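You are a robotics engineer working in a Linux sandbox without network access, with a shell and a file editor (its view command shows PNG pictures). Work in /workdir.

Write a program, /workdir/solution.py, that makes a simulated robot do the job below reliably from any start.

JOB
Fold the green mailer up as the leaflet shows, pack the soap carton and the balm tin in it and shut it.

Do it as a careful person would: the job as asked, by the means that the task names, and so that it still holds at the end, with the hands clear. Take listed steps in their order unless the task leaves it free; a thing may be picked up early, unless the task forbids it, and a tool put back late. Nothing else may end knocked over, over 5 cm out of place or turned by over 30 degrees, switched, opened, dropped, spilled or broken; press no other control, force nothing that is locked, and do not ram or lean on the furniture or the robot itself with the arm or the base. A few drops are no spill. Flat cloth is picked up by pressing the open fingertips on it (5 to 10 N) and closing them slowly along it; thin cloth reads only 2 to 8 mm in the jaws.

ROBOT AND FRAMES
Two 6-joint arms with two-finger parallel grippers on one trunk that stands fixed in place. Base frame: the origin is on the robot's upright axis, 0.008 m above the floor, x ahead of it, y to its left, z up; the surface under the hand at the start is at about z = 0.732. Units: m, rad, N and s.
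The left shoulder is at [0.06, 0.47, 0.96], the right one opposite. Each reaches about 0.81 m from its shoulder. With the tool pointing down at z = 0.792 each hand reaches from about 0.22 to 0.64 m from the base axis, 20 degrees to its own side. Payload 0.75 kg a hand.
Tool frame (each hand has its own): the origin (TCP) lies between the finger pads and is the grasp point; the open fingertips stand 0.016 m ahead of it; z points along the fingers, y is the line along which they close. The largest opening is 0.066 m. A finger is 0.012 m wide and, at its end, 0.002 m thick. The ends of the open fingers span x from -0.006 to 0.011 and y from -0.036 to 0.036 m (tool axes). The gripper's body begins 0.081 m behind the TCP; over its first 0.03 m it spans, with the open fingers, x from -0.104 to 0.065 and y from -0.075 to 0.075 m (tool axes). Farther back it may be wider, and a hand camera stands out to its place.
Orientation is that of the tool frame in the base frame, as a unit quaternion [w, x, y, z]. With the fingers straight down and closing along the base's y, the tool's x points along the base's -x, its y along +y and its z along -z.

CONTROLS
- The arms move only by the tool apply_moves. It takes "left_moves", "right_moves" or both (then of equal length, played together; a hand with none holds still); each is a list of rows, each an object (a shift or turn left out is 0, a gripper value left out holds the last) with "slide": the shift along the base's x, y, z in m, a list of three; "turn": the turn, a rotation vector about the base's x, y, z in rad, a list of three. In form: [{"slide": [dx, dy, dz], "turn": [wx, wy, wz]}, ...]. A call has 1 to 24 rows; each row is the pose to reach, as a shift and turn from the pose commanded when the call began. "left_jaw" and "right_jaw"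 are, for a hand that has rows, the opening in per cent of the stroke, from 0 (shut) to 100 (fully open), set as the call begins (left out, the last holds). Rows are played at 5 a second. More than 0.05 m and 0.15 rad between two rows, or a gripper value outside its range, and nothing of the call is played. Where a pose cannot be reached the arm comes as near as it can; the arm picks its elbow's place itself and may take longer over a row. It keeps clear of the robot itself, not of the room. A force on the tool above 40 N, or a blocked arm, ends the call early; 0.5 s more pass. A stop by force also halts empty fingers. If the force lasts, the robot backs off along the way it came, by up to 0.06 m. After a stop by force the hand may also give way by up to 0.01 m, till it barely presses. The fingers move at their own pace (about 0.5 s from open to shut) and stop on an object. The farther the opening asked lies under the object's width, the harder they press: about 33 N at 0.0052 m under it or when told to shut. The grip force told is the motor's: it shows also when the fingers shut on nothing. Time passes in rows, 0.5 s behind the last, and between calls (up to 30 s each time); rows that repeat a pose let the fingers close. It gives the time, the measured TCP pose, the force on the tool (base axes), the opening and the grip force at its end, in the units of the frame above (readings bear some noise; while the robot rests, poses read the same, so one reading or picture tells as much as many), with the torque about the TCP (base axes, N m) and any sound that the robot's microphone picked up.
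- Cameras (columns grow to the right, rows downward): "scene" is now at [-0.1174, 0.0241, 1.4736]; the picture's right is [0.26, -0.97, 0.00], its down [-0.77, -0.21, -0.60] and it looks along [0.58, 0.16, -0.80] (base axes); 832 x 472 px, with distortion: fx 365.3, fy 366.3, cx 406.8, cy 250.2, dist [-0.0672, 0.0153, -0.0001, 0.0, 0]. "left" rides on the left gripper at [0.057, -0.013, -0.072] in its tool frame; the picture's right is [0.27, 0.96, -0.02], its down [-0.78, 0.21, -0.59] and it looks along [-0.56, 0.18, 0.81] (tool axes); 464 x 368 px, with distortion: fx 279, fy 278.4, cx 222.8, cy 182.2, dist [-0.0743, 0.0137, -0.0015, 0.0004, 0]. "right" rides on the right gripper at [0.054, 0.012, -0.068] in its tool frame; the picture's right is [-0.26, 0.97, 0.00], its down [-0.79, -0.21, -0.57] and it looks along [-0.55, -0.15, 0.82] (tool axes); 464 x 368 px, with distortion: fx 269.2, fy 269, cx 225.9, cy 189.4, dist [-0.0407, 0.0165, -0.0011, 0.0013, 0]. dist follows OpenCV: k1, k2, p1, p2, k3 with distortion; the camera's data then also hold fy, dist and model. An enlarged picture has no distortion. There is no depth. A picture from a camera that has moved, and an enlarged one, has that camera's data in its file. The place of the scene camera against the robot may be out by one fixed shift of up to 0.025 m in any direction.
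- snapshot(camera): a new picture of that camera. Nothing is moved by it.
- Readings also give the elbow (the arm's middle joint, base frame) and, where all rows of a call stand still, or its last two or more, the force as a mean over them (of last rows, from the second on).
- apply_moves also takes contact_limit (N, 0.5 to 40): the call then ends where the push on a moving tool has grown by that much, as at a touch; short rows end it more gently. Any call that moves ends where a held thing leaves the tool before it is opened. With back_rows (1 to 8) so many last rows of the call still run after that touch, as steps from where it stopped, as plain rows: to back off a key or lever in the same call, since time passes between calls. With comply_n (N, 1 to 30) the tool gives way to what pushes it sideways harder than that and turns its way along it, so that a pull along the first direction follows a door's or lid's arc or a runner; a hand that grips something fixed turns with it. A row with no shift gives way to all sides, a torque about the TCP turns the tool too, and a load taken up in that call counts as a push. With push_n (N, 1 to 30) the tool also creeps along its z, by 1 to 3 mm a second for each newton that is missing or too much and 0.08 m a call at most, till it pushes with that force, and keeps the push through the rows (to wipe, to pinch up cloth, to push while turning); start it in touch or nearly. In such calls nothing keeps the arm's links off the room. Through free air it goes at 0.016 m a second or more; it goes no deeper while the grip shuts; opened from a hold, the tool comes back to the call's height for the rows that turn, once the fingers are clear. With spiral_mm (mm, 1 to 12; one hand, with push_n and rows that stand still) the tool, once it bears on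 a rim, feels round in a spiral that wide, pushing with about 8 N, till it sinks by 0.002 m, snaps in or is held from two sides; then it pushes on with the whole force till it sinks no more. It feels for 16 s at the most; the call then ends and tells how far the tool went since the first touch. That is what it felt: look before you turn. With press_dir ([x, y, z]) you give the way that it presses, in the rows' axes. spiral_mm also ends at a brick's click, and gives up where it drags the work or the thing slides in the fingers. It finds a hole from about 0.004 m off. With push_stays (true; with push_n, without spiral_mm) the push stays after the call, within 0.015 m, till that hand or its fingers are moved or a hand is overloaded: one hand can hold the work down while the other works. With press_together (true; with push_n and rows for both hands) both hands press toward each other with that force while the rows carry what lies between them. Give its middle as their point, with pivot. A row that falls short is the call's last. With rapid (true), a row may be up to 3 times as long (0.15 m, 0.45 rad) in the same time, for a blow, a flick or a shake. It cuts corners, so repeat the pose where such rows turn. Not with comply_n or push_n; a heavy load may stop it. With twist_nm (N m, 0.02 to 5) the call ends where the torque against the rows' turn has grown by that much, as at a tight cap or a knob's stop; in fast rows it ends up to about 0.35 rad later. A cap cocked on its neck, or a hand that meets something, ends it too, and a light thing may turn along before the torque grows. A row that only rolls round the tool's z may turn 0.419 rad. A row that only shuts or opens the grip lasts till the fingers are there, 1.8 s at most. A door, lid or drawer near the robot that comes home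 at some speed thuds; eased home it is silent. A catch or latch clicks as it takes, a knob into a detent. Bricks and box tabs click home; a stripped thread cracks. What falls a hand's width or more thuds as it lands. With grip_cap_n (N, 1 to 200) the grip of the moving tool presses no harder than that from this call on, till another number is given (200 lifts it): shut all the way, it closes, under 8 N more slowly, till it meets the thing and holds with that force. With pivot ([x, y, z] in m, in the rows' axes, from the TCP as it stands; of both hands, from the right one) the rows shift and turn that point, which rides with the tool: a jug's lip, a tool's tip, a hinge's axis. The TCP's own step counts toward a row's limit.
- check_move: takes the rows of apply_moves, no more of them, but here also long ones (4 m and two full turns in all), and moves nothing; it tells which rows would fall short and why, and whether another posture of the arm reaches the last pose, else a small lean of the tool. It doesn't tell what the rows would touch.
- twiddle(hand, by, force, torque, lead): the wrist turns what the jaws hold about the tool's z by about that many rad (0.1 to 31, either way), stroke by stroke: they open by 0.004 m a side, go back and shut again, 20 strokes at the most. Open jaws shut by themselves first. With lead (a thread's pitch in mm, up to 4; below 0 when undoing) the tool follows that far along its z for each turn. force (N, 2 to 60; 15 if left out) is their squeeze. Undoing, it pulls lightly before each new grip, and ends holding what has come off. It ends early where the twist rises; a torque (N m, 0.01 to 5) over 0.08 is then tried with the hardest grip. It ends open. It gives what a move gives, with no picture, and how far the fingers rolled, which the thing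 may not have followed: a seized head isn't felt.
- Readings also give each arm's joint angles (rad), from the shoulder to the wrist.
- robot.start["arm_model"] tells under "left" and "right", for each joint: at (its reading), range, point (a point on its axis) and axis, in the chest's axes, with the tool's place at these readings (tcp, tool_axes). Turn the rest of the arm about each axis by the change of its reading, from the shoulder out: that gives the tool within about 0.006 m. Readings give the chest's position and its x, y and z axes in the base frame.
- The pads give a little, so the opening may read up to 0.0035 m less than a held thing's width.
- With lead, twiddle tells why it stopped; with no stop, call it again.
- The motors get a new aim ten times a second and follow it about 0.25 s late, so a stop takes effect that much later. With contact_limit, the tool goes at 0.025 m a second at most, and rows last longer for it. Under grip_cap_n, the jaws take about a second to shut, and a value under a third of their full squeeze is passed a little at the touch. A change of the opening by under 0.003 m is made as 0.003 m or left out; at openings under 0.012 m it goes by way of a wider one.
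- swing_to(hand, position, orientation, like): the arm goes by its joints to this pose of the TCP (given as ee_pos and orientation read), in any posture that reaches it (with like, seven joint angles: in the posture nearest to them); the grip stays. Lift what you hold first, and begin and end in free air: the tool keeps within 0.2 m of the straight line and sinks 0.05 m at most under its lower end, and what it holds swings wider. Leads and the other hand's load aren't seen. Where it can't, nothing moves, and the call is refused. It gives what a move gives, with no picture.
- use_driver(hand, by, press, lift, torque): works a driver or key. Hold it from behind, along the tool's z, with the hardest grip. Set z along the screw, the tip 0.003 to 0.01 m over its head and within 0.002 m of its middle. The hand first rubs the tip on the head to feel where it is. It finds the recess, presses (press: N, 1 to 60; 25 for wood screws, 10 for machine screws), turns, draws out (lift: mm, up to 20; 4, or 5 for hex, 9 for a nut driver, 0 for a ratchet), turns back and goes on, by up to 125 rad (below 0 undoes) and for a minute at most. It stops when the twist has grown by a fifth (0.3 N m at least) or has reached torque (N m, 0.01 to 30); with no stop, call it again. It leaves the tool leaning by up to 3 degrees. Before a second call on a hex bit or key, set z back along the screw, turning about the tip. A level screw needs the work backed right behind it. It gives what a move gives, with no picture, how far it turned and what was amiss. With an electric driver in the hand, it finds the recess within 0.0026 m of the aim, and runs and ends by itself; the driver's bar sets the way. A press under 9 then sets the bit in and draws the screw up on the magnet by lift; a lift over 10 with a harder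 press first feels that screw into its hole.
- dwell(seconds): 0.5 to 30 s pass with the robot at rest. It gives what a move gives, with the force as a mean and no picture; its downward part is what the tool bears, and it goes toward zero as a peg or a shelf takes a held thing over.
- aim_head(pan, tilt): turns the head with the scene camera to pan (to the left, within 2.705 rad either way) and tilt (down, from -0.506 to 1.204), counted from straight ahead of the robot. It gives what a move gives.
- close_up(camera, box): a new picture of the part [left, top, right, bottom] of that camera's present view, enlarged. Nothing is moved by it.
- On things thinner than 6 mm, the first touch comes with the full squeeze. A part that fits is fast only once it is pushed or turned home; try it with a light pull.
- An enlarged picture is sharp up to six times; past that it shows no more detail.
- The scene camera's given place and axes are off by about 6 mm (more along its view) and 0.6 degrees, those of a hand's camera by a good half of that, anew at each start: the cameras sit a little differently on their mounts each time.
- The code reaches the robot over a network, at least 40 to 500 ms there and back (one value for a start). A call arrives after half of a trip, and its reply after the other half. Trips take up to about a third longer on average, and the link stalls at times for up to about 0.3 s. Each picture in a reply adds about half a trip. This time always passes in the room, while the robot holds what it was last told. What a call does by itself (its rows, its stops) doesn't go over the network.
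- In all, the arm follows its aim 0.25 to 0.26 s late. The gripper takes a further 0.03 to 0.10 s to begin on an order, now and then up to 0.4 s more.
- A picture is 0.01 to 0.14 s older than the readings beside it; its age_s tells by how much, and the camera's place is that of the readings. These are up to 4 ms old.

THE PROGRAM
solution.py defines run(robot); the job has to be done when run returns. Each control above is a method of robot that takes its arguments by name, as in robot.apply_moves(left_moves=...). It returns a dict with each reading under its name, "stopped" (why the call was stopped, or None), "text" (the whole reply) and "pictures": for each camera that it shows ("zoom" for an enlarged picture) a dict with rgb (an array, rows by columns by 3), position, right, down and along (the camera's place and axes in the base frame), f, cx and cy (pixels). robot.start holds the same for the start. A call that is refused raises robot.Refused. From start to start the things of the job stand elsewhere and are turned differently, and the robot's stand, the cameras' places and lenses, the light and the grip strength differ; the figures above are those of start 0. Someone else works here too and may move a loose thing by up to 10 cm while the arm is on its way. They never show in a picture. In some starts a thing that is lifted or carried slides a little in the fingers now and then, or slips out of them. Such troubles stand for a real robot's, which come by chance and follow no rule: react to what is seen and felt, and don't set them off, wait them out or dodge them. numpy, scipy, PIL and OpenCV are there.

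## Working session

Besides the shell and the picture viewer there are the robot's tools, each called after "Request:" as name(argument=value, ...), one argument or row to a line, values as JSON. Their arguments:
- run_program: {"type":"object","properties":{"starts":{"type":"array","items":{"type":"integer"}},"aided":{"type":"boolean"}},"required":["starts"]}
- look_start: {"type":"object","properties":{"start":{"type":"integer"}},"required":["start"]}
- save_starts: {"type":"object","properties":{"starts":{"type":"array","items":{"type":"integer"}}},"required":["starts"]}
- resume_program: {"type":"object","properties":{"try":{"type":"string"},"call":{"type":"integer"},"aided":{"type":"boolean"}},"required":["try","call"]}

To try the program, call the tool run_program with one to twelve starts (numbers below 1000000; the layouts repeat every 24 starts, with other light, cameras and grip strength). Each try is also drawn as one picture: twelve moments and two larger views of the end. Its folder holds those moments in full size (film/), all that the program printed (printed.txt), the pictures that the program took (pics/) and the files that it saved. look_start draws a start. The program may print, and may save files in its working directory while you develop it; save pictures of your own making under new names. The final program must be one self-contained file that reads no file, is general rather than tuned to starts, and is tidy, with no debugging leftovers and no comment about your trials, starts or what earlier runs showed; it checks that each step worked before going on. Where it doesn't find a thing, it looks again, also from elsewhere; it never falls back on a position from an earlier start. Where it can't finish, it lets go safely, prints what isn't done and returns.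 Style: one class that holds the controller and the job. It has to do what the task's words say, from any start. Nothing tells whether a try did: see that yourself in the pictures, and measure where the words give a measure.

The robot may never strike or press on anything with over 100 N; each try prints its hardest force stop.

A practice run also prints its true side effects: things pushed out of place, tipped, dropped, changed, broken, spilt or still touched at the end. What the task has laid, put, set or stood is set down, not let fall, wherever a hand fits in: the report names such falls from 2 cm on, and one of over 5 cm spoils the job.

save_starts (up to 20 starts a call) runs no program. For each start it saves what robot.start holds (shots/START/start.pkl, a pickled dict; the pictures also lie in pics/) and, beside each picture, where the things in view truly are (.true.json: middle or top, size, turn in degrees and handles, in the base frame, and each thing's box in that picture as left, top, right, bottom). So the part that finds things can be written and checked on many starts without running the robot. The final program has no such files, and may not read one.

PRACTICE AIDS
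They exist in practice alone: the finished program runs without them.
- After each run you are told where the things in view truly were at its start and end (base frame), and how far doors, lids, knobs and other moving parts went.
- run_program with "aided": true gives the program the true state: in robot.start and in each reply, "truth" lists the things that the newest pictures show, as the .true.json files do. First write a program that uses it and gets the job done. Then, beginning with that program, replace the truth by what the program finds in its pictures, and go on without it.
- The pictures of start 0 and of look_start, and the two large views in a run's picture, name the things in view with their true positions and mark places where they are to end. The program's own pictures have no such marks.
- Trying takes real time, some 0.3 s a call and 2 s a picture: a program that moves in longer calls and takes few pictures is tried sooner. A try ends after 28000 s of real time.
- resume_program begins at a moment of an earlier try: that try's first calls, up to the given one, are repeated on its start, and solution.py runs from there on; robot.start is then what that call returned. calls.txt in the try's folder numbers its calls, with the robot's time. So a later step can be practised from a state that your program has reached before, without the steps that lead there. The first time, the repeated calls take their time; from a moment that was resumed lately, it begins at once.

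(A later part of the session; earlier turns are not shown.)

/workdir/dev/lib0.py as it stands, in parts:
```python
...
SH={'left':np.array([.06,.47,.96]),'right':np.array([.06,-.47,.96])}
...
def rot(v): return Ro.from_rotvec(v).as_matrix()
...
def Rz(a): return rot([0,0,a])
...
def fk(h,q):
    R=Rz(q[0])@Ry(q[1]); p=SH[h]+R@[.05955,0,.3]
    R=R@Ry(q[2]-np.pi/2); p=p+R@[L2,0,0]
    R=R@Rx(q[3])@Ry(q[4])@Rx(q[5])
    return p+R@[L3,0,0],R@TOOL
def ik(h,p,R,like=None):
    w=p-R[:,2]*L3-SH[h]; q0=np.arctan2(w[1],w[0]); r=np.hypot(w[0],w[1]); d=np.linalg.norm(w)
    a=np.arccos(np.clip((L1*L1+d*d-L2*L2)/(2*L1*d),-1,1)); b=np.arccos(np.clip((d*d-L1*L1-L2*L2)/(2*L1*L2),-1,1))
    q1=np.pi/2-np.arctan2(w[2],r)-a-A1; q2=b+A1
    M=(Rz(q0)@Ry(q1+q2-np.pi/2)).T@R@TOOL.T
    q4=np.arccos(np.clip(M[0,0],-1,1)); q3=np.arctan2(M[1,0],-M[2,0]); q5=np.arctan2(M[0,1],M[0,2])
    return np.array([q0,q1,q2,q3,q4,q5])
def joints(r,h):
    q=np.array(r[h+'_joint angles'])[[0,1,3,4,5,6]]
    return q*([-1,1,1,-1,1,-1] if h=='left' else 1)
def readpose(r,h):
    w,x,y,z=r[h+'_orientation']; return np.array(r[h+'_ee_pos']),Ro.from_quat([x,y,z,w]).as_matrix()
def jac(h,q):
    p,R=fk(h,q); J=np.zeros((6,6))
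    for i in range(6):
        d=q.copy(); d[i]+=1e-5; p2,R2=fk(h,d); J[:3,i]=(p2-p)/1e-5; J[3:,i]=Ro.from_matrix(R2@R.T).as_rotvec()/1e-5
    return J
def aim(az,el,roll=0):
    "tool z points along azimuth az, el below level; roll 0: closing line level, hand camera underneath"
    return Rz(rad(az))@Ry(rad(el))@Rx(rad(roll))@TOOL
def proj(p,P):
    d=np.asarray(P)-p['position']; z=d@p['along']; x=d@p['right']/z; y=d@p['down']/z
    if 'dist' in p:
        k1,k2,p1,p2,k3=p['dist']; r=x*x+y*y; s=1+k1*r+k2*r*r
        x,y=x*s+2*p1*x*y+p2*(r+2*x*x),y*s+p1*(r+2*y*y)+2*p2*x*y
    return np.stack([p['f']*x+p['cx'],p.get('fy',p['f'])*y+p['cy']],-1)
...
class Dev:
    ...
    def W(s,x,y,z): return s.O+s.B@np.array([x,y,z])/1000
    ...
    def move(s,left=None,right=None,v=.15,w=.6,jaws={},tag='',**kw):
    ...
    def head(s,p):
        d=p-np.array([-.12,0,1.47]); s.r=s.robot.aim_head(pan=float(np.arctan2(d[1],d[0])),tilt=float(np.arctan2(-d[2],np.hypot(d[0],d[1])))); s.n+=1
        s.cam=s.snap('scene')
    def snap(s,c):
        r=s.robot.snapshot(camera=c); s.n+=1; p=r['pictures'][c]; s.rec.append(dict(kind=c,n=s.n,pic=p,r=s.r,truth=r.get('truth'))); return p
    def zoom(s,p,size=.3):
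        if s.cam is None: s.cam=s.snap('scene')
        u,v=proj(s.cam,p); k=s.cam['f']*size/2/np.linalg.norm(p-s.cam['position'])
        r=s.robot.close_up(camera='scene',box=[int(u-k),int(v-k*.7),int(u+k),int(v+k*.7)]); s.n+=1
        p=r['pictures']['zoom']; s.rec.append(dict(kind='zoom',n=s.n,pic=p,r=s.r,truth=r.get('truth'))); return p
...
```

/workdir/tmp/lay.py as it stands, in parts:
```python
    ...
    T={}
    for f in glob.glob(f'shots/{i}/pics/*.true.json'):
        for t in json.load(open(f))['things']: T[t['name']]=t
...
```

View /workdir/tmp/m.png

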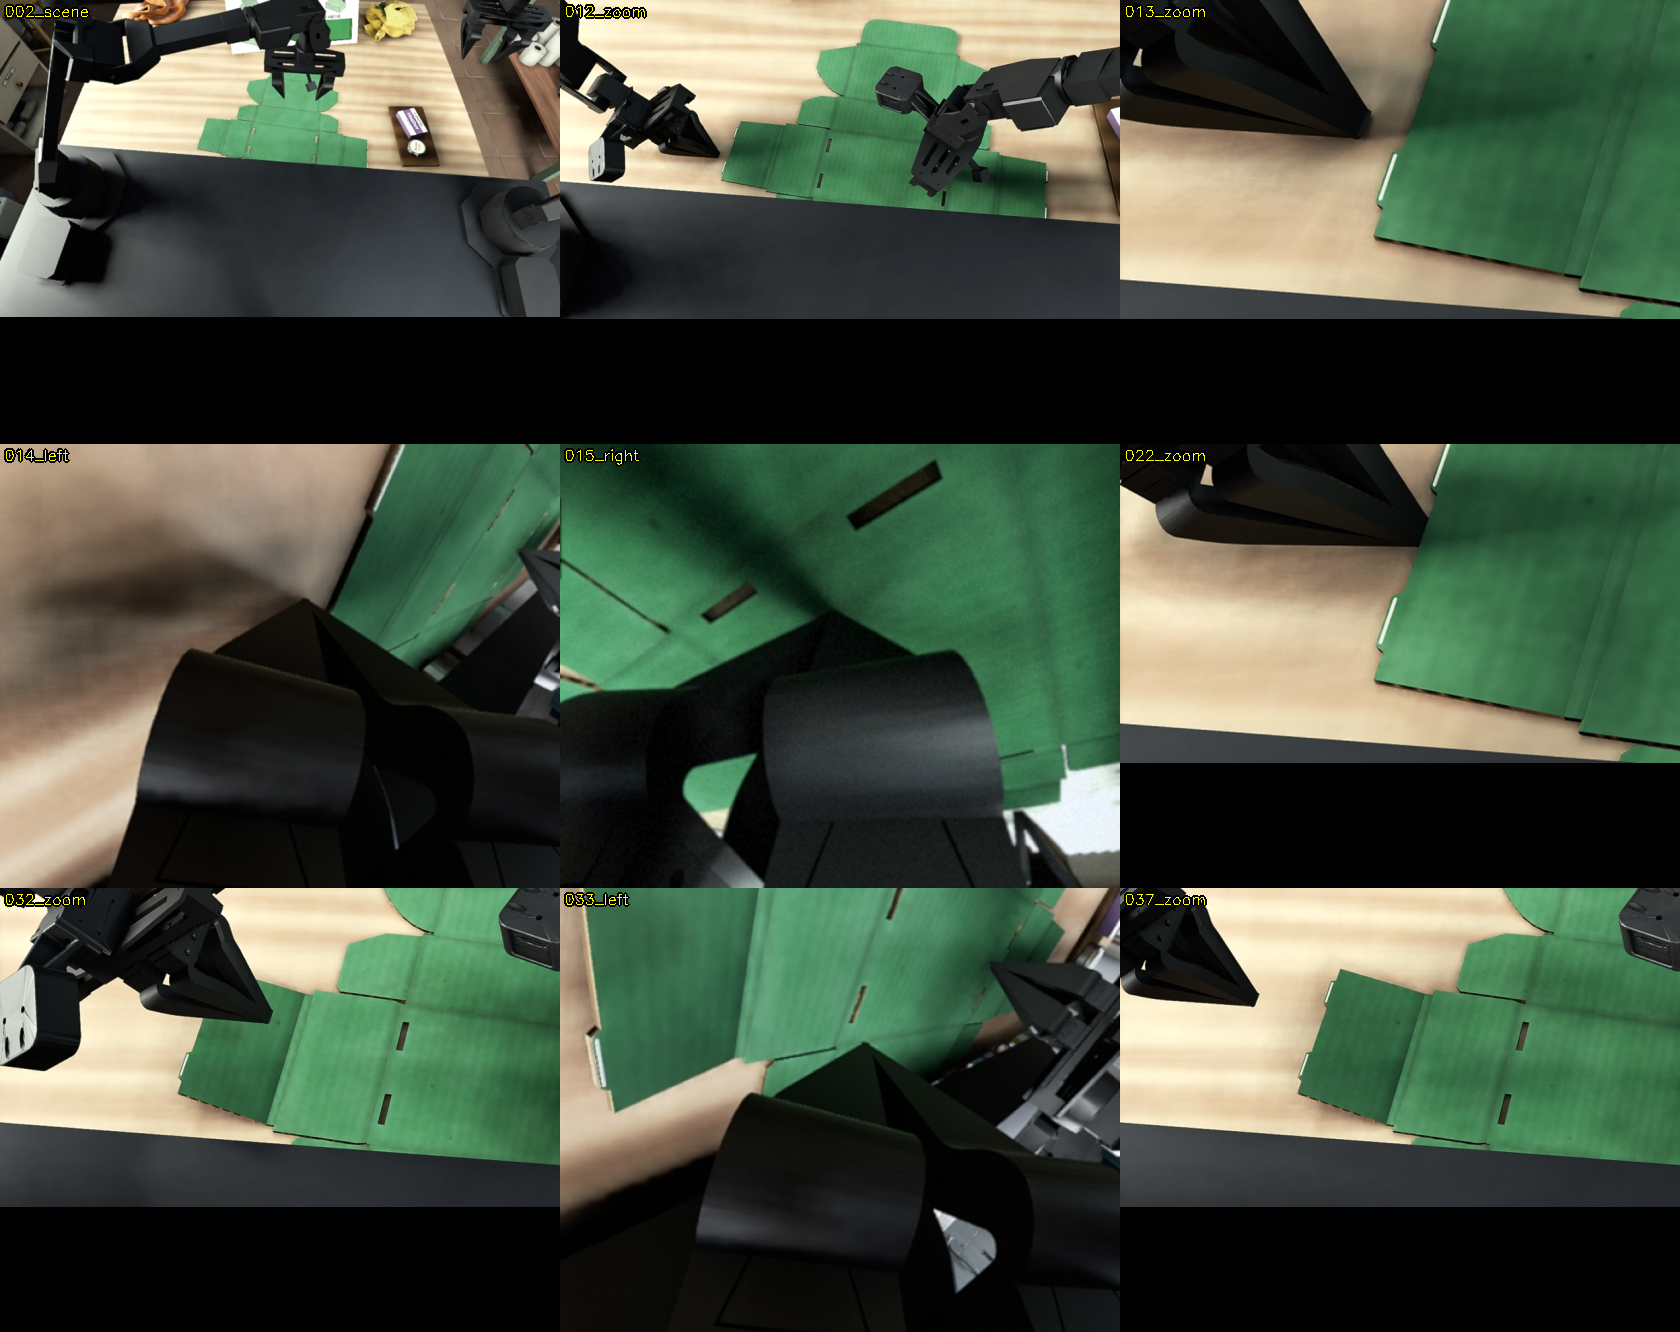

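```bash
cd /workdir; cat > dev/e2.py <<'E'
def job(d):
    rng=np.random.default_rng(0)
    d.head(d.W(0,0,0))
    for k in range(16):
        tg={}
        for h,sg in(('left',1),('right',-1)):
            while 1:
                p=np.array([rng.uniform(.28,.45),sg*rng.uniform(.1,.35),rng.uniform(.83,.9)])
                R=aim(-sg*rng.uniform(20,110),rng.uniform(40,88),rng.uniform(-100,100))
                q=ik(h,p,R)
                if q[1]<1.1 and q[2]>.5 and .3<q[4]<1.7 and abs(q[5])<2.3 and abs(q[3])<1.5 and (p-R[:,2]*.15)[0]>.24: break
            tg[h]=(p,R)
        d.move(**tg,jaws={'left':100*(k%2),'right':100*(k%2)})
        d.move(**tg)
        dl=rng.normal(size=3)*.01
        d.move(**{h:(p+dl,R) for h,(p,R) in tg.items()},v=.04)
        d.move(**{h:(p+dl,R) for h,(p,R) in tg.items()},v=.04)
        d.snap('left'); d.snap('right')
        d.zoom(tg['left'][0],.25); d.zoom(tg['right'][0],.25)
    d.move(left=(np.array([.35,.4,.95]),aim(-30,80)),right=(np.array([.35,-.4,.95]),aim(30,80)))
    d.zoom(d.W(0,60,0),.55)
    for x,y in((-130,0),(130,0),(-80,180),(80,180),(0,-60)): d.zoom(d.W(x,y,0),.26)
E
cat dev/lib0.py dev/e2.py > solution.py
```

```text
(no output)
```

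Request:
run_program(
  starts=[1],
  aided=true,
)

```text
start 1: the program ran to its end; ended at 117 s after 137 calls; force stops 0; side effects: none; picture: runs/006_start1/film.png
truly, at the start (base frame, m): green mailer middle [0.377, 0.041, 0.738], turned -134.0 degrees; soap carton middle [0.357, -0.359, 0.754], turned -40.0 degrees; green mailer inside top [0.38, 0.038, 0.74], turned -134.0 degrees; balm tin middle [0.383, -0.293, 0.753], turned 168.0 degrees; order board middle [0.377, -0.323, 0.741], turned -40.0 degrees; green mailer front wall middle [0.314, 0.102, 0.738], turned to 0.0 degrees (shut 90.0, open 0.0); green mailer right outer wall middle [0.29, -0.049, 0.738], turned to -0.0 degrees (shut 90.0, open 0.0); green mailer right front ear middle [0.235, 0.019, 0.738], turned to -0.0 degrees (shut 90.0, open 0.0); green mailer back wall middle [0.441, -0.021, 0.738], turned to -0.0 degrees (shut 90.0, open 0.0); green mailer left front ear middle [0.395, 0.184, 0.738], turned to -0.0 degrees (shut 90.0, open 0.0); green mailer left outer wall middle [0.464, 0.131, 0.738], turned to -0.0 degrees (shut 90.0, open 0.0); green mailer right wall top middle [0.266, -0.074, 0.738], turned to 0.0 degrees (shut 90.0, open 0.0); green mailer right back ear middle [0.36, -0.102, 0.738], turned to 0.0 degrees (shut 90.0, open 0.0); green mailer left back ear middle [0.52, 0.063, 0.738], turned to 0.0 degrees (shut 90.0, open 0.0); green mailer left wall top middle [0.489, 0.156, 0.738], turned to 0.0 degrees (shut 90.0, open 0.0); green mailer right inner wall middle [0.242, -0.099, 0.738], turned to 0.0 degrees (shut 90.0, open 0.0)
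truly, at the end (base frame, m): green mailer middle [0.377, 0.041, 0.738], turned -134.0 degrees; soap carton middle [0.357, -0.359, 0.754], turned -40.0 degrees; green mailer inside top [0.38, 0.038, 0.74], turned -134.0 degrees; balm tin middle [0.383, -0.293, 0.753], turned 168.0 degrees; order board middle [0.377, -0.323, 0.741], turned -40.0 degrees; green mailer left front ear middle [0.395, 0.184, 0.738], turned to -0.0 degrees (shut 90.0, open 0.0); green mailer right lid wing middle [0.43, -0.156, 0.738], turned to 0.0 degrees (shut 90.0, open 0.0); green mailer left inner wall middle [0.513, 0.18, 0.738], turned to 0.0 degrees (shut 90.0, open 0.0); green mailer left wall top middle [0.489, 0.156, 0.738], turned to 0.0 degrees (shut 90.0, open 0.0); green mailer left outer wall middle [0.464, 0.131, 0.738], turned to -0.0 degrees (shut 90.0, open 0.0); green mailer right back ear middle [0.36, -0.102, 0.738], turned to 0.0 degrees (shut 90.0, open 0.0); green mailer front wall middle [0.314, 0.102, 0.738], turned to 0.0 degrees (shut 90.0, open 0.0); green mailer right inner wall middle [0.242, -0.099, 0.738], turned to 0.0 degrees (shut 90.0, open 0.0); green mailer right wall top middle [0.266, -0.074, 0.738], turned to 0.0 degrees (shut 90.0, open 0.0); green mailer tuck flap middle [0.562, -0.138, 0.738], turned to -0.0 degrees (shut 90.0, open 0.0); green mailer lid middle [0.503, -0.081, 0.738], turned to -0.0 degrees (shut 90.0, open 0.0)
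truly, parts that move: green mailer front wall turns from 90 (shut) to 0 (open) degrees: 0 at the start, 0 to 0 on the way, 0 at the end; green mailer right outer wall turns from 90 (shut) to 0 (open) degrees: -0 at the start, -0 to -0 on the way, -0 at the end; green mailer right front ear turns from 90 (shut) to 0 (open) degrees: -0 at the start, -0 to -0 on the way, -0 at the end; green mailer back wall turns from 90 (shut) to 0 (open) degrees: -0 at the start, -0 to -0 on the way, -0 at the end; green mailer left front ear turns from 90 (shut) to 0 (open) degrees: -0 at the start, -0 to -0 on the way, -0 at the end; green mailer left outer wall turns from 90 (shut) to 0 (open) degrees: -0 at the start, -0 to -0 on the way, -0 at the end; green mailer right wall top turns from 90 (shut) to 0 (open) degrees: 0 at the start, 0 to 0 on the way, 0 at the end; green mailer right back ear turns from 90 (shut) to 0 (open) degrees: 0 at the start, 0 to 0 on the way, 0 at the end
```

```bash
cd /workdir; cat > dev/plot.py <<'E'
import numpy as np,cv2
COL=[(200,0,0),(0,0,220),(0,150,0),(0,140,220),(160,0,160),(120,120,0),(0,0,0)]
def panel(series,title='',w=280,h=220,line=False):
    im=np.full((h,w,3),255,np.uint8)
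    X=np.concatenate([s[0] for s in series]);Y=np.concatenate([s[1] for s in series])
    x0,x1,y0,y1=X.min(),X.max()+1e-9,Y.min(),Y.max()+1e-9
    f=lambda x,y:(int(10+(x-x0)/(x1-x0)*(w-20)),int(h-20-(y-y0)/(y1-y0)*(h-40)))
    cv2.line(im,f(x0,0),f(x1,0),(200,)*3);cv2.line(im,f(0,y0),f(0,y1),(200,)*3)
    for s,c in zip(series,COL*9):
        P=[f(x,y) for x,y in zip(*s)]
        for p in P: cv2.circle(im,p,2,c,-1)
        if line: cv2.polylines(im,[np.array(P)],False,c)
    cv2.putText(im,title,(4,12),0,.4,(0,0,0)); cv2.putText(im,f'x {x0:.3g}..{x1:.3g} y {y0:.3g}..{y1:.3g}',(4,h-4),0,.38,(0,0,0)); cv2.rectangle(im,(0,0),(w-1,h-1),(0,0,0))
    return im
def grid(ps,cols,out='/workdir/tmp/m.png'):
    while len(ps)%cols: ps.append(ps[0]*0)
    cv2.imwrite(out,np.vstack([np.hstack(ps[k:k+cols]) for k in range(0,len(ps),cols)]))
E
cat > tmp/id.py <<'E'
import sys; sys.path.insert(0,'dev')
from lib0 import *; from plot import *
np.set_printoptions(precision=4,suppress=True,linewidth=160)
rec=[r for r in pickle.load(open('runs/006_start1/rec.pkl','rb')) if r['kind']=='move']
ps=[]
for h in SH:
    E=[];T=[];D=[];S=[]
    for r in rec:
        q=joints(r['r'],h); p,R=readpose(r['r'],h); p2,R2=fk(h,q); D.append(np.r_[p-p2,Ro.from_matrix(R@R2.T).as_rotvec()])
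        qc=ik(h,*r['cmd'][h]); E.append(qc-q); T.append(-jac(h,q).T@np.r_[r['r'][h+'_contact_force'],r['r'][h+'_moment']]); S.append(len(r['rows'][h])==1)
    E=np.array(E);T=np.array(T);S=np.array(S); print(np.mean(D,0),np.std(D,0))
    for j in range(6):
        print(h,j,np.polyfit(E[S,j],T[S,j],1))
        ps.append(panel([(E[~S,j],T[~S,j]),(E[S,j],T[S,j])],f'{h} {j}'))
grid(ps,6)
E
python3 tmp/id.py; grep -c . runs/006_start1/log.txt; grep -E "STOP|short" runs/006_start1/log.txt | cut -c1-400
```

```text
[-0.     -0.     -0.     -0.0004 -0.0001  0.0006] [0.0003 0.0003 0.0003 0.001  0.0013 0.0011]
left 0 [10.1604  0.0795]
left 1 [26.1051 -0.738 ]
left 2 [136.8459  -0.717 ]
left 3 [ 0.3306 -0.0425]
left 4 [-43.8148  -1.3904]
left 5 [-1.1249 -0.0175]
[ 0.0001 -0.0001 -0.      0.      0.0003 -0.0013] [0.0003 0.0003 0.0003 0.0009 0.0013 0.0013]
right 0 [ 6.3631 -0.1274]
right 1 [67.774  -0.5544]
right 2 [153.8988  -0.0355]
right 3 [-1.1908 -0.0138]
right 4 [ 2.62   -0.3567]
right 5 [-2.8446 -0.0085]
65
```

View /workdir/tmp/m.png

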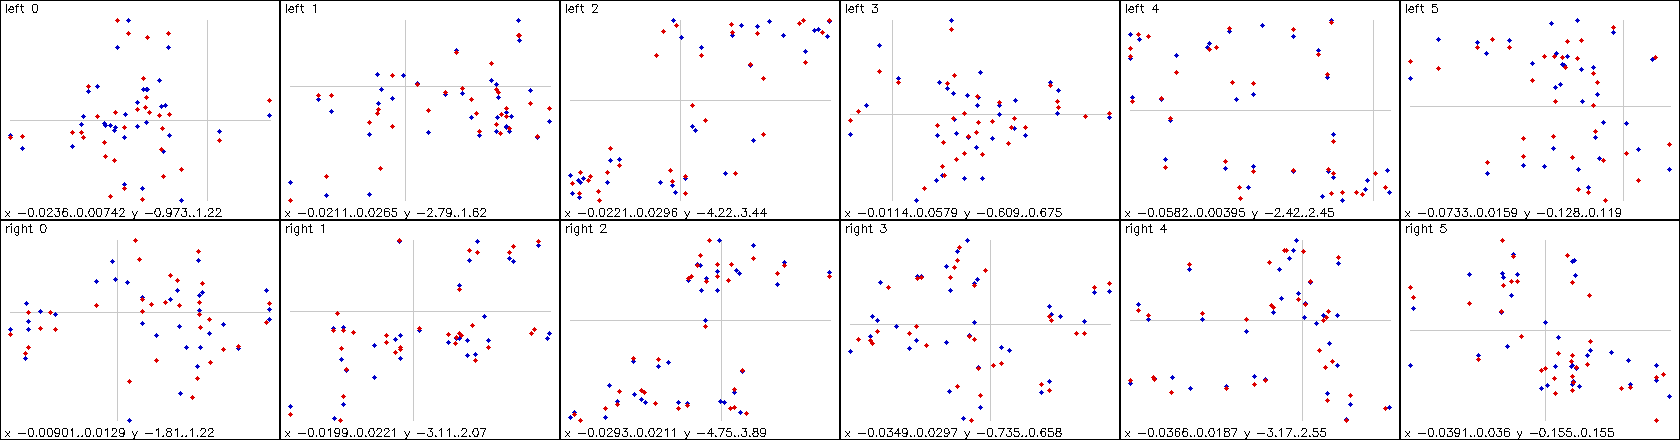

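```bash
cd /workdir; cat > tmp/id.py <<'E'
import sys; sys.path.insert(0,'dev')
from lib0 import *; from plot import *
np.set_printoptions(precision=1,suppress=True,linewidth=160)
rec=[r for r in pickle.load(open('runs/006_start1/rec.pkl','rb')) if r['kind']=='move']
ps=[]
for h in SH:
    E=[];C=[]
    for r in rec:
        q=joints(r['r'],h); p,R=readpose(r['r'],h); p2,R2=r['cmd'][h]; C.append(np.r_[p2-p,Ro.from_matrix(R2@R.T).as_rotvec()]*1000)
        qc=ik(h,*r['cmd'][h]); E.append((qc-q)*1000)
    E=np.array(E);C=np.array(C);n=np.arange(len(E))
    ps.append(panel([(n,C[:,j]) for j in range(3)],h+' pos',420,250,True));ps.append(panel([(n,C[:,j]) for j in range(3,6)],h+' rot',420,250,True))
    ps.append(panel([(n,E[:,j]) for j in range(3)],h+' q012',420,250,True));ps.append(panel([(n,E[:,j]) for j in range(3,6)],h+' q345',420,250,True))
grid(ps,4)
print(set(l.split(':')[0] for r in rec for l in r['r']['text'].split('\n')))
E
python3 tmp/id.py
```

```text
{"left joints allow a turn about the tool's z of", 'left_orientation', 'right_grasp_force', 'chest position', 'left_elbow', 'left_moment', 'left_joint angles', 'right_elbow', 'right_gripper_width', 'left_grasp_force', 'left_ee_pos', 'chest axes', 'right_moment', 'head pan, tilt', 'right_contact_force', 'right_mean force', 'right_ee_pos', 'left_gripper_width', 'left_mean force', 'clock', 'right_joint angles', 'right_orientation', "right joints allow a turn about the tool's z of", 'left_contact_force'}
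```

View /workdir/tmp/m.png

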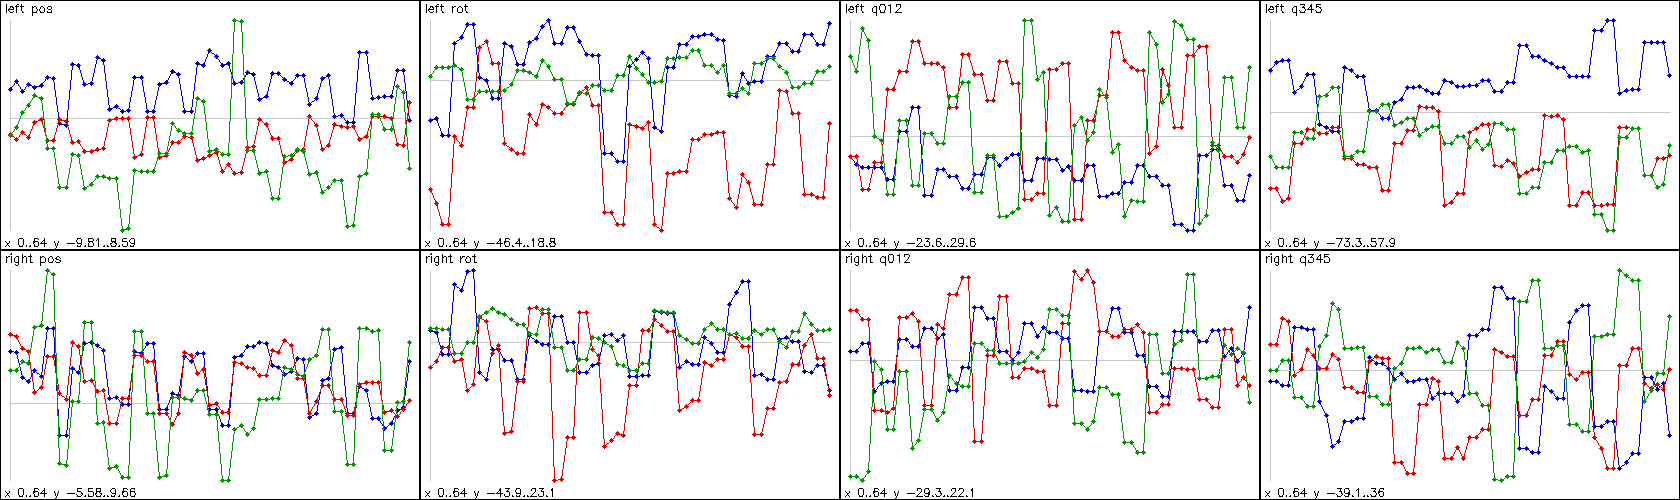

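```bash
cd /workdir; cat > tmp/id.py <<'E'
import sys; sys.path.insert(0,'dev')
from lib0 import *; from plot import *
np.set_printoptions(precision=1,suppress=True,linewidth=160)
rec=[r for r in pickle.load(open('runs/006_start1/rec.pkl','rb')) if r['kind']=='move']
ps=[]
for h in SH:
    A=[];b=[];TT=[];DD=[];prev=None;sg=np.zeros(6)
    for r in rec:
        q=joints(r['r'],h); J=jac(h,q); Ji=np.linalg.inv(J)
        for row in r['rows'][h]:
            qq=ik(h,*row)
            if prev is not None: sg=np.clip(sg+(qq-prev)/.015,-1,1)
            prev=qq
        if len(r['rows'][h])>1: continue
        e=(ik(h,*r['cmd'][h])-q)*1000; T=-J.T@np.r_[r['r'].get(h+'_mean force',r['r'][h+'_contact_force']),r['r'][h+'_moment']]
        TT.append(T);DD.append(sg.copy())
        A.append(np.hstack([Ji,np.diag(T),np.diag(sg),np.diag(J[2])])); b.append(e)
    A=np.vstack(A);b=np.concatenate(b);x=np.linalg.lstsq(A,b,rcond=1e-5)[0]; res=(b-A@x).reshape(-1,6)
    print(x.reshape(-1,6),res.std(0))
    TT=np.array(TT);DD=np.array(DD); E=(b-A[:,:6]@x[:6]).reshape(-1,6)
    for j in range(6): ps.append(panel([(E[DD[:,j]>0,j],TT[DD[:,j]>0,j]),(E[DD[:,j]<=0,j],TT[DD[:,j]<=0,j])],f'{h} {j}'))
grid(ps,6)
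E
python3 tmp/id.py
```

```text
[[   0.1    1.    -9.7   16.8   -5.     7. ]
 [   0.8   -0.6    3.1    3.8   -3.2   -2.5]
 [   1.8   12.8    2.     3.8   10.1    4. ]
 [  -0.    31.3   24.9 -116.3  113.6    0. ]] [ 5.3  8.  10.7 12.2 15.1 15. ]
[[   5.2    3.7   -2.6    0.8   -1.6   -3.3]
 [  -1.4    1.3    1.5   17.7    1.9 -112.6]
 [   5.     9.7    0.6    6.8   -0.9    1.9]
 [  -0.    55.   -61.  -170.4  -51.1   -0. ]] [ 6.1  5.8  9.  13.7 14.1 13.7]
```

View /workdir/tmp/m.png

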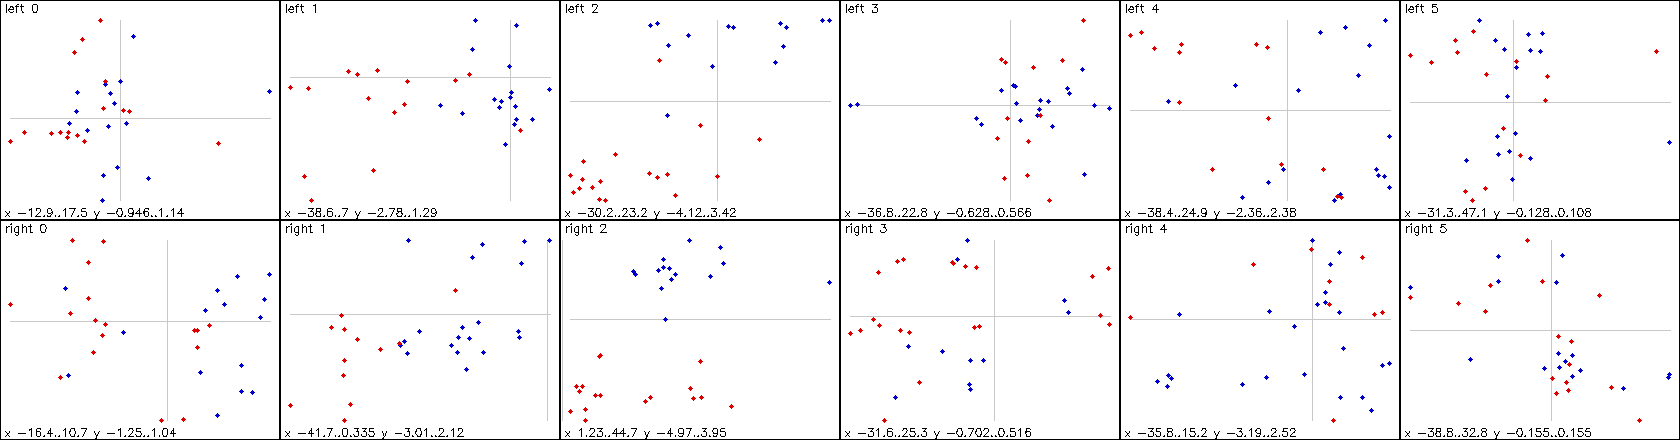

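```bash
cd /workdir; cat > tmp/id.py <<'E'
import sys; sys.path.insert(0,'dev')
from lib0 import *; from plot import *
np.set_printoptions(precision=0,suppress=True,linewidth=200)
rec=[r for r in pickle.load(open('runs/006_start1/rec.pkl','rb')) if r['kind']=='move']
h='right';prev=None
for r in rec[:28]:
    q=joints(r['r'],h); qc=ik(h,*r['cmd'][h])
    if len(r['rows'][h])>1: d=qc-ik(h,*r['rows'][h][-2])
    else:
        f=lambda v:' '.join('%5.0f'%x for x in v)
        print(f(np.degrees(q)),'|',f(d*1000),'|',f((qc-q)*1000),'|',f(r['r'][h+'_contact_force']),f(np.array(r['r'][h+'_moment'])*100))
E
python3 tmp/id.py
```

```text
   45    30    82    -1    60    18 |    24    42   -42    -3   -10    -5 |     2    12   -28    -4     9    -0 |   -10   -10     1   -25    29    -7
   45    32    78    -1    61    19 |     4    18   -29    -1    11     4 |     4    10   -27    -5    18     4 |   -11   -12    -1    34   -21    -2
   33    19   107     4    48    54 |   -18   -13    29    10   -14    33 |    -6   -12    -2    15     0   -10 |    11     7    -3   -27    29    10
   31    19   106     4    51    51 |   -12    -2   -11     1    14   -11 |    -5   -12   -17    15     6   -13 |    -0     1    -8     9   -38     0
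   39    15   125    69    20   -60 |    10    16    15   211     4  -303 |     5    10    -3   -16     1    13 |     2     1     3   -10   -16    -6
   39    17   121    62    21   -53 |     0    10   -29   -42     9    45 |     3    10   -20   -25     4    22 |    -9    -6     2    -5   -24   -30
   21     8   119    35    57   -52 |   -18    -7    -8   -20    38   -11 |     8   -11   -12   -18    -6     8 |    -1     1    -8     6   -27   -27
   20    10   115    35    57   -53 |    -5    22   -23    -1     3    -3 |     6     8   -13   -17    -8     8 |   -12    -3    -1     6   -30   -27
    9    11   125    44    36    -8 |   -12     5     9     5   -33    86 |    -7    16    -6     3     5    -9 |     3     0     5     6    26    29
   10    13   127    50    32   -13 |     6    12     9    25   -17   -25 |    -2    20    -6     1     5   -12 |     2     0     5    13    24    24
   27     6   127    32    44  -130 |    22    -9    -1   -25     0   -76 |    13   -20     4    -1   -33     3 |    -1    -0    -9    11   -22   -19
   29     7   125    32    44  -128 |    15    13   -18    -4    -2    19 |    10     1     2    -4   -37     8 |    -8    -5     2     7    26     6
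    8    10   131    45    46   -55 |   -23     5     6    12    -1    82 |     2    16    -1    -3   -12     6 |     4    -0     5     3    29    32
    7     9   131    43    47   -54 |   -13   -18     0   -16    19     9 |     2    -4    -1    -8    -4     8 |     9     2    -7   -11   -31   -24
```

```bash
cd /workdir; cat > tmp/id.py <<'E'
import sys; sys.path.insert(0,'dev')
from lib0 import *; from plot import *
np.set_printoptions(precision=1,suppress=True,linewidth=160)
rec=[r for r in pickle.load(open('runs/006_start1/rec.pkl','rb')) if r['kind']=='move']
st=pickle.load(open('shots/1/start.pkl','rb'))
ps=[]
for h in SH:
    print(st[h+'_ee_pos'],st[h+'_orientation'])
    A=[];b=[];TT=[];DD=[];prev=None;sg=np.zeros(6)
    for r in rec:
        q=joints(r['r'],h); J=jac(h,q); Ji=np.linalg.inv(J); Ji[:,3:]=Ji[:,3:]@r['cmd'][h][1]@readpose(st,h)[1].T
        for row in r['rows'][h]:
            qq=ik(h,*row)
            if prev is not None: sg=np.clip(sg+(qq-prev)/.008,-1,1)
            prev=qq
        if len(r['rows'][h])>1: continue
        e=(ik(h,*r['cmd'][h])-q)*1000; T=-J.T@np.r_[r['r'].get(h+'_mean force',r['r'][h+'_contact_force']),r['r'][h+'_moment']]
        TT.append(T);DD.append(sg.copy())
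        A.append(np.hstack([Ji,np.diag(T),np.diag(sg),np.diag(J[2])])); b.append(e)
    A=np.vstack(A);b=np.concatenate(b);x=np.linalg.lstsq(A,b,rcond=1e-5)[0]; res=(b-A@x).reshape(-1,6)
    print(x.reshape(-1,6),res.std(0))
    TT=np.array(TT);DD=np.array(DD); E=(b-A[:,:6]@x[:6]-A[:,18:]@x[18:]).reshape(-1,6)
    for j in range(6): ps.append(panel([(E[DD[:,j]>0,j],TT[DD[:,j]>0,j]),(E[DD[:,j]<=0,j],TT[DD[:,j]<=0,j])],f'{h} {j}'))
grid(ps,6)
E
python3 tmp/id.py
```

```text
[0.3483, 0.0508, 1.0049] [-0.004, 0.002, 1.0, 0.008]
[[ -1.1   0.6 -10.1  20.6  12.   -0.2]
 [  0.7   0.8   1.6   0.5  -0.1 -10. ]
 [  2.3  10.1   2.3   3.1   3.6   4.1]
 [ -0.   29.   33.2  37.8  43.   -0. ]] [1.9 3.2 2.5 3.6 2.6 3.6]
[0.4197, -0.3711, 1.0094] [-0.007, -0.001, 1.0, -0.004]
[[-2.1 -1.  -6.1 -7.  17.1 -0.1]
 [ 0.1 -0.3  0.9 -4.   0.  -7. ]
 [ 1.3 11.1  5.7  2.1  3.6  2.9]
 [ 0.  29.8 39.7 38.3 -9.5 -0. ]] [1.5 1.5 2.3 3.1 2.7 3.6]
```

```bash
cd /workdir; cat > tmp/ortho2.py <<'E'
import sys; sys.path.insert(0,'dev')
from lib0 import *
rec=[r for r in pickle.load(open('runs/006_start1/rec.pkl','rb')) if r['kind']=='zoom'][-6:]
B=Rz(rad(-134));O=np.array([.377,.041,.7395])
k=3
xs=np.arange(-250,250,1/k); ys=np.arange(310,-140,-1/k)
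L=np.stack([xs+0*ys[:,None],ys[:,None]+0*xs,0*xs+0*ys[:,None]],-1)/1000
P=L@B.T+O; out=np.zeros(P.shape,np.uint8)
for r in rec:
    p=r['pic']; uv=proj(p,P).astype(np.float32); im=cv2.remap(p['rgb'],uv[...,0],uv[...,1],cv2.INTER_CUBIC); H,W=p['rgb'].shape[:2]
    m=(uv[...,0]>2)&(uv[...,0]<W-3)&(uv[...,1]>2)&(uv[...,1]<H-3); out[m]=im[m]
out=out[...,::-1].copy(); cv2.imwrite('tmp/ortho.png',out)
for x in range(-250,250,50): cv2.line(out,((x+250)*k,0),((x+250)*k,15),(0,0,255)); cv2.putText(out,str(x),((x+250)*k,28),0,.5,(0,0,255))
for y in range(-100,310,50): cv2.line(out,(0,(310-y)*k),(15,(310-y)*k),(0,0,255)); cv2.putText(out,str(y),(16,(310-y)*k),0,.5,(0,0,255))
cv2.imwrite('tmp/m.png',out)
import json,glob,collections
acc=collections.defaultdict(list)
for i in range(14):
    T={}
    for f in glob.glob(f'shots/{i}/pics/*.true.json'):
        for t in json.load(open(f))['things']: T[t['name']]=t
    m=T['green mailer']; c=np.array(m['centre']); B=Rz(rad(m['yaw']))
    for n,t in T.items():
        if 'pivot' in t: acc[n[13:]].append(np.r_[(t['pivot']-c)@B,(t['centre']-c)@B]*1000)
for n in sorted(acc): print(n,len(acc[n]),np.round(np.mean(acc[n],0),1))
E
python3 tmp/ortho2.py
```

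```text
back wall 14 [ 0.1 56.5  0.   0.  88.4  0. ]
front wall 11 [ -0.1 -56.4   0.   -0.2 -87.7   0. ]
left back ear 14 [ -89.8   88.9    0.  -114.9   86.9    0. ]
left front ear 9 [ -90.1  -88.5    0.  -115.1  -86.5    0. ]
left inner wall 8 [-163.     0.3    0.  -194.     0.2    0. ]
left lid wing 6 [ -81.7  173.     0.  -105.3  175.     0. ]
left outer wall 14 [-9.33e+01  2.00e-01  0.00e+00 -1.25e+02  1.00e-01  0.00e+00]
left wall top 12 [-156.2    0.2    0.  -160.     0.3    0. ]
lid 11 [  0.5 119.6   0.    0.2 174.6   0. ]
right back ear 11 [ 89.9  88.9   0.  114.9  86.8   0. ]
right front ear 6 [ 89.6 -88.6   0.  114.6 -86.5   0. ]
right inner wall 9 [163.1  -0.3   0.  194.2  -0.3   0. ]
right lid wing 6 [ 81.8 173.    0.  105.  175.1   0. ]
right outer wall 12 [ 93.3   0.    0.  125.1  -0.    0. ]
right wall top 11 [ 1.562e+02 -2.000e-01  0.000e+00  1.600e+02 -1.000e-01  0.000e+00]
tuck flap 4 [ -0.6 229.3   0.   -0.5 257.3   0. ]
```

View /workdir/tmp/m.png

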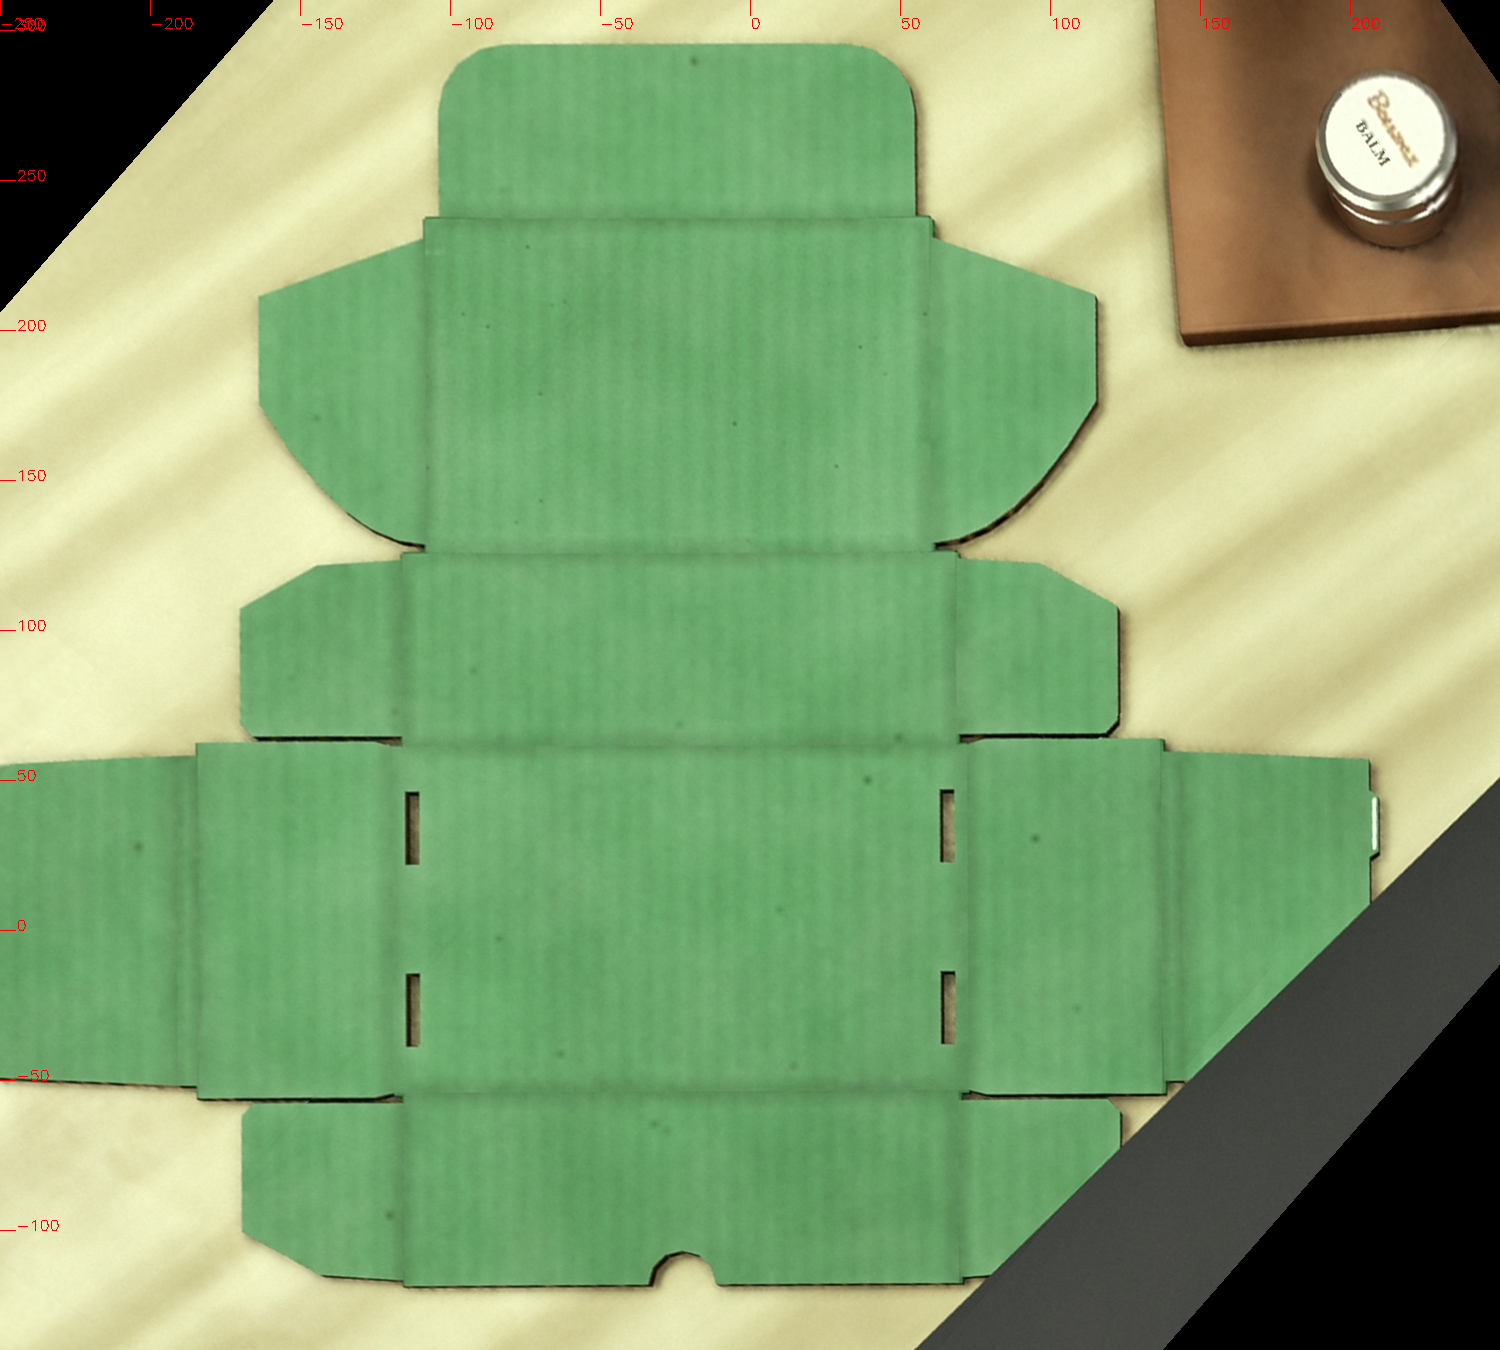

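```bash
cd /workdir; cat > dev/flat.py <<'E'
from lib0 import *
from scipy.optimize import least_squares
from scipy import ndimage as ni
HALF=[(0,-109),(5.5,-110.5),(9.5,-114.5),(11,-120),(91.5,-120),(91.5,-117.3),(119,-115.5),(143.8,-101.5),(143.8,-63.5),(139,-58.5),(158,-58.2),(158,-54),(163,-54),(225.7,-51),(225.7,51),(163,54),(158,54),(158,58.2),(139,58.5),(143.8,63.5),(143.8,101.5),(119,115.5),(91.3,117.3),(91.3,119.8),(83.3,119.8),(83.3,122.2),(91,124),(104,130),(116,140),(127,153.5),(137,168),(137,203.5),(83.3,222),(83.3,229.5),(78,229.5),(78,262),(76,271),(71,279),(63,284),(54,286),(0,286)]
OUT=np.array(HALF+[(-x,y) for x,y in HALF[::-1][1:-1]],float)
K=2;m=np.zeros((700*K,700*K),np.uint8);cv2.fillPoly(m,[np.round((OUT+350)*K*16).astype(np.int32)],1,shift=4)
SDF=(ni.distance_transform_edt(1-m)-ni.distance_transform_edt(m))/K+.25
def sdf(P): return ni.map_coordinates(SDF,[(P[:,1]+350)*K,(P[:,0]+350)*K],order=1,mode='nearest')
def rays(p,uv):
    Km=np.array([[p['f'],0,p['cx']],[0,p.get('fy',p['f']),p['cy']],[0,0,1]])
    xy=cv2.undistortPoints(np.array(uv,float).reshape(-1,1,2),Km,np.array(p.get('dist',np.zeros(5)),float))[:,0]
    return xy[:,:1]*p['right']+xy[:,1:]*p['down']+p['along']
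def edges(p):
    im=cv2.GaussianBlur(p['rgb'].astype(np.float32),(0,0),1.); g=(im[...,1]-im[...,0])/(im[...,1]+im[...,0]+20); 
    green=(g>.09)&(im[...,1]>im[...,2]); dark=im.max(2)<55
    dark=ni.binary_dilation(ni.binary_opening(dark,iterations=3),iterations=6)
    lab,n=ni.label(green); sz=np.bincount(lab.ravel()); sz[0]=0; green=sz[lab]>max(1500,sz.max()*.25)
    cs,_=cv2.findContours(green.astype(np.uint8),cv2.RETR_EXTERNAL,cv2.CHAIN_APPROX_NONE)
    if not cs: return np.zeros((0,2))
    uv=np.vstack([c[:,0] for c in cs]); H,W=g.shape
    return uv[(uv[:,0]>2)&(uv[:,1]>2)&(uv[:,0]<W-3)&(uv[:,1]<H-3)&~dark[uv[:,1],uv[:,0]]]
E
cat > tmp/pnp.py <<'E'
import sys; sys.path.insert(0,'dev')
from flat import *; from sheet import sheet
np.set_printoptions(precision=1,suppress=True,linewidth=160)
B=Rz(rad(-134));O=np.array([.377,.041,.7395]);ims=[]
for h in SH:
  for r in pickle.load(open('runs/006_start1/rec.pkl','rb')):
    if r['kind']!=h: continue
    p=r['pic'];uv=edges(p)
    if len(uv)<400: continue
    d=rays(p,uv); t,R=readpose(r['r'],h); t=t+R[:,2]*TIP
    def f(x):
        Q=rot(x[3:]/100); c=t+x[:3]/1000+Q@(p['position']-t); D=d@Q.T; k=((O[2]-c[2])/np.minimum(D[:,2],-.05))
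        return np.r_[sdf((c+D*k[:,None]-O)@B*1000)/k*.27,x[:3]/8,x[3:]/8]
    x=np.zeros(6)
    for s in(10,3,1): x=least_squares(f,x,loss='cauchy',f_scale=s).x
    print(h,r['n'],len(uv),'%.2f'%np.mean(abs(f(x))<1.5),'dp',x[:3],'rot(base)',np.degrees(x[3:]/100),'tool',np.degrees(R.T@x[3:]/100),'q',np.degrees(joints(r['r'],h)).round())
E
python3 tmp/pnp.py
```

```text
left 7 647 0.65 dp [-1.   4.1 -0.4] rot(base) [-3.9  0.8  1.3] tool [-0.3 -3.8 -1.8] q [-43.  24. 104.   4.  45.  59.]
left 15 525 0.59 dp [4.6 6.4 3.9] rot(base) [-2.5 -0.2  1.8] tool [ 2.2 -1.5 -1.6] q [-15.  18. 106. -40.  51.  18.]
left 31 503 0.80 dp [-5.7  5.2 12.3] rot(base) [-1.7  1.3  1.7] tool [ 1.9 -0.9 -1.8] q [-38.   1. 122.  -3.  54.  24.]
left 47 648 0.75 dp [6.9 2.5 7.4] rot(base) [-1.9  0.4  2. ] tool [ 1.6 -1.7 -1.5] q [-26.  22. 113. -56.  48.  39.]
left 55 458 0.80 dp [0.6 4.3 0.2] rot(base) [-2.7  0.5  1.7] tool [ 2.6  0.1 -1.8] q [-34.  24.  92.  -8.  57. -28.]
left 63 481 0.75 dp [-3.2  2.   1.9] rot(base) [-2.7  1.3  1.3] tool [-0.2 -3.  -1.3] q [-46.  10. 115.  -2.  54.  74.]
left 71 447 0.72 dp [ 4.3  4.4 -0.8] rot(base) [-3.2  1.3  1.5] tool [ 3.2  0.1 -1.9] q [-37.  29.  96. -16.  45. -13.]
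left 79 605 0.32 dp [25.  31.8  6.6] rot(base) [-5.4  3.5 -3.3] tool [ 5.9 -3.3  2.6] q [-41.  27.  88. -25.  60.  43.]
left 95 694 0.56 dp [1.1 3.9 3.3] rot(base) [-2.7  1.5  1.2] tool [ 2.8 -0.4 -1.7] q [-44.  27.  87.  -0.  55.  -8.]
left 111 599 0.66 dp [-2.8  6.1  1. ] rot(base) [-2.8  1.   1.5] tool [ 0.5 -2.5 -2.2] q [-42. -10. 139.   2.  36.  54.]
left 119 448 0.66 dp [4.5 5.8 5.1] rot(base) [-2.1  0.3  2. ] tool [ 2.  -0.8 -2. ] q [-17.  16. 114. -31.  48.  11.]
right 8 514 0.90 dp [-1.7 -1.4  4. ] rot(base) [ 1.5  2.2 -2.7] tool [-1.9  1.2  3. ] q [45. 32. 78. -1. 61. 19.]
right 24 665 0.89 dp [ 1.4 -3.2  3.5] rot(base) [ 1.8  1.5 -2.7] tool [-0.8 -1.   3.3] q [ 39.  17. 121.  62.  21. -53.]
right 32 726 0.88 dp [-1.  -2.9  5.9] rot(base) [ 1.9  1.1 -2.3] tool [-1.3 -1.8  2.3] q [ 20.  10. 115.  35.  57. -53.]
right 48 671 0.88 dp [ 0.6 -4.3  4.1] rot(base) [ 1.7  1.4 -2.6] tool [ 1.1 -1.5  2.9] q [  29.    7.  125.   32.   44. -128.]
right 64 757 0.90 dp [-0.1 -4.4  5.1] rot(base) [ 1.7  1.7 -2.3] tool [ 0.8 -1.9  2.7] q [  36.   13.  109.   30.   52. -112.]
right 72 572 0.84 dp [ 2.2 -4.7  2.7] rot(base) [ 2.2  0.5 -2.9] tool [ 0.8 -2.   2.9] q [  -1.    2.  142.   67.   43. -122.]
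right 96 569 0.93 dp [-1.6 -1.4  5.9] rot(base) [ 2.   1.2 -2.1] tool [-1.8 -0.9  2.4] q [ 30.  27.  87.  29.  57. -14.]
right 112 578 0.85 dp [-2.3 -3.4  2.3] rot(base) [ 1.9  0.7 -2.6] tool [ 0.1 -2.   2.6] q [ 19.  22. 101.   5.  58. -91.]
right 120 708 0.94 dp [-0.7 -5.2  1.7] rot(base) [ 1.5  1.7 -2.6] tool [-0.8 -0.2  3.3] q [ 51.  13. 118.  12.  20.  -1.]
right 128 522 0.94 dp [ 2.4 -4.   4.5] rot(base) [ 2.2  0.7 -2.7] tool [-0.7 -2.   2.8] q [ 10.   2. 142.  75.  40. -79.]
```

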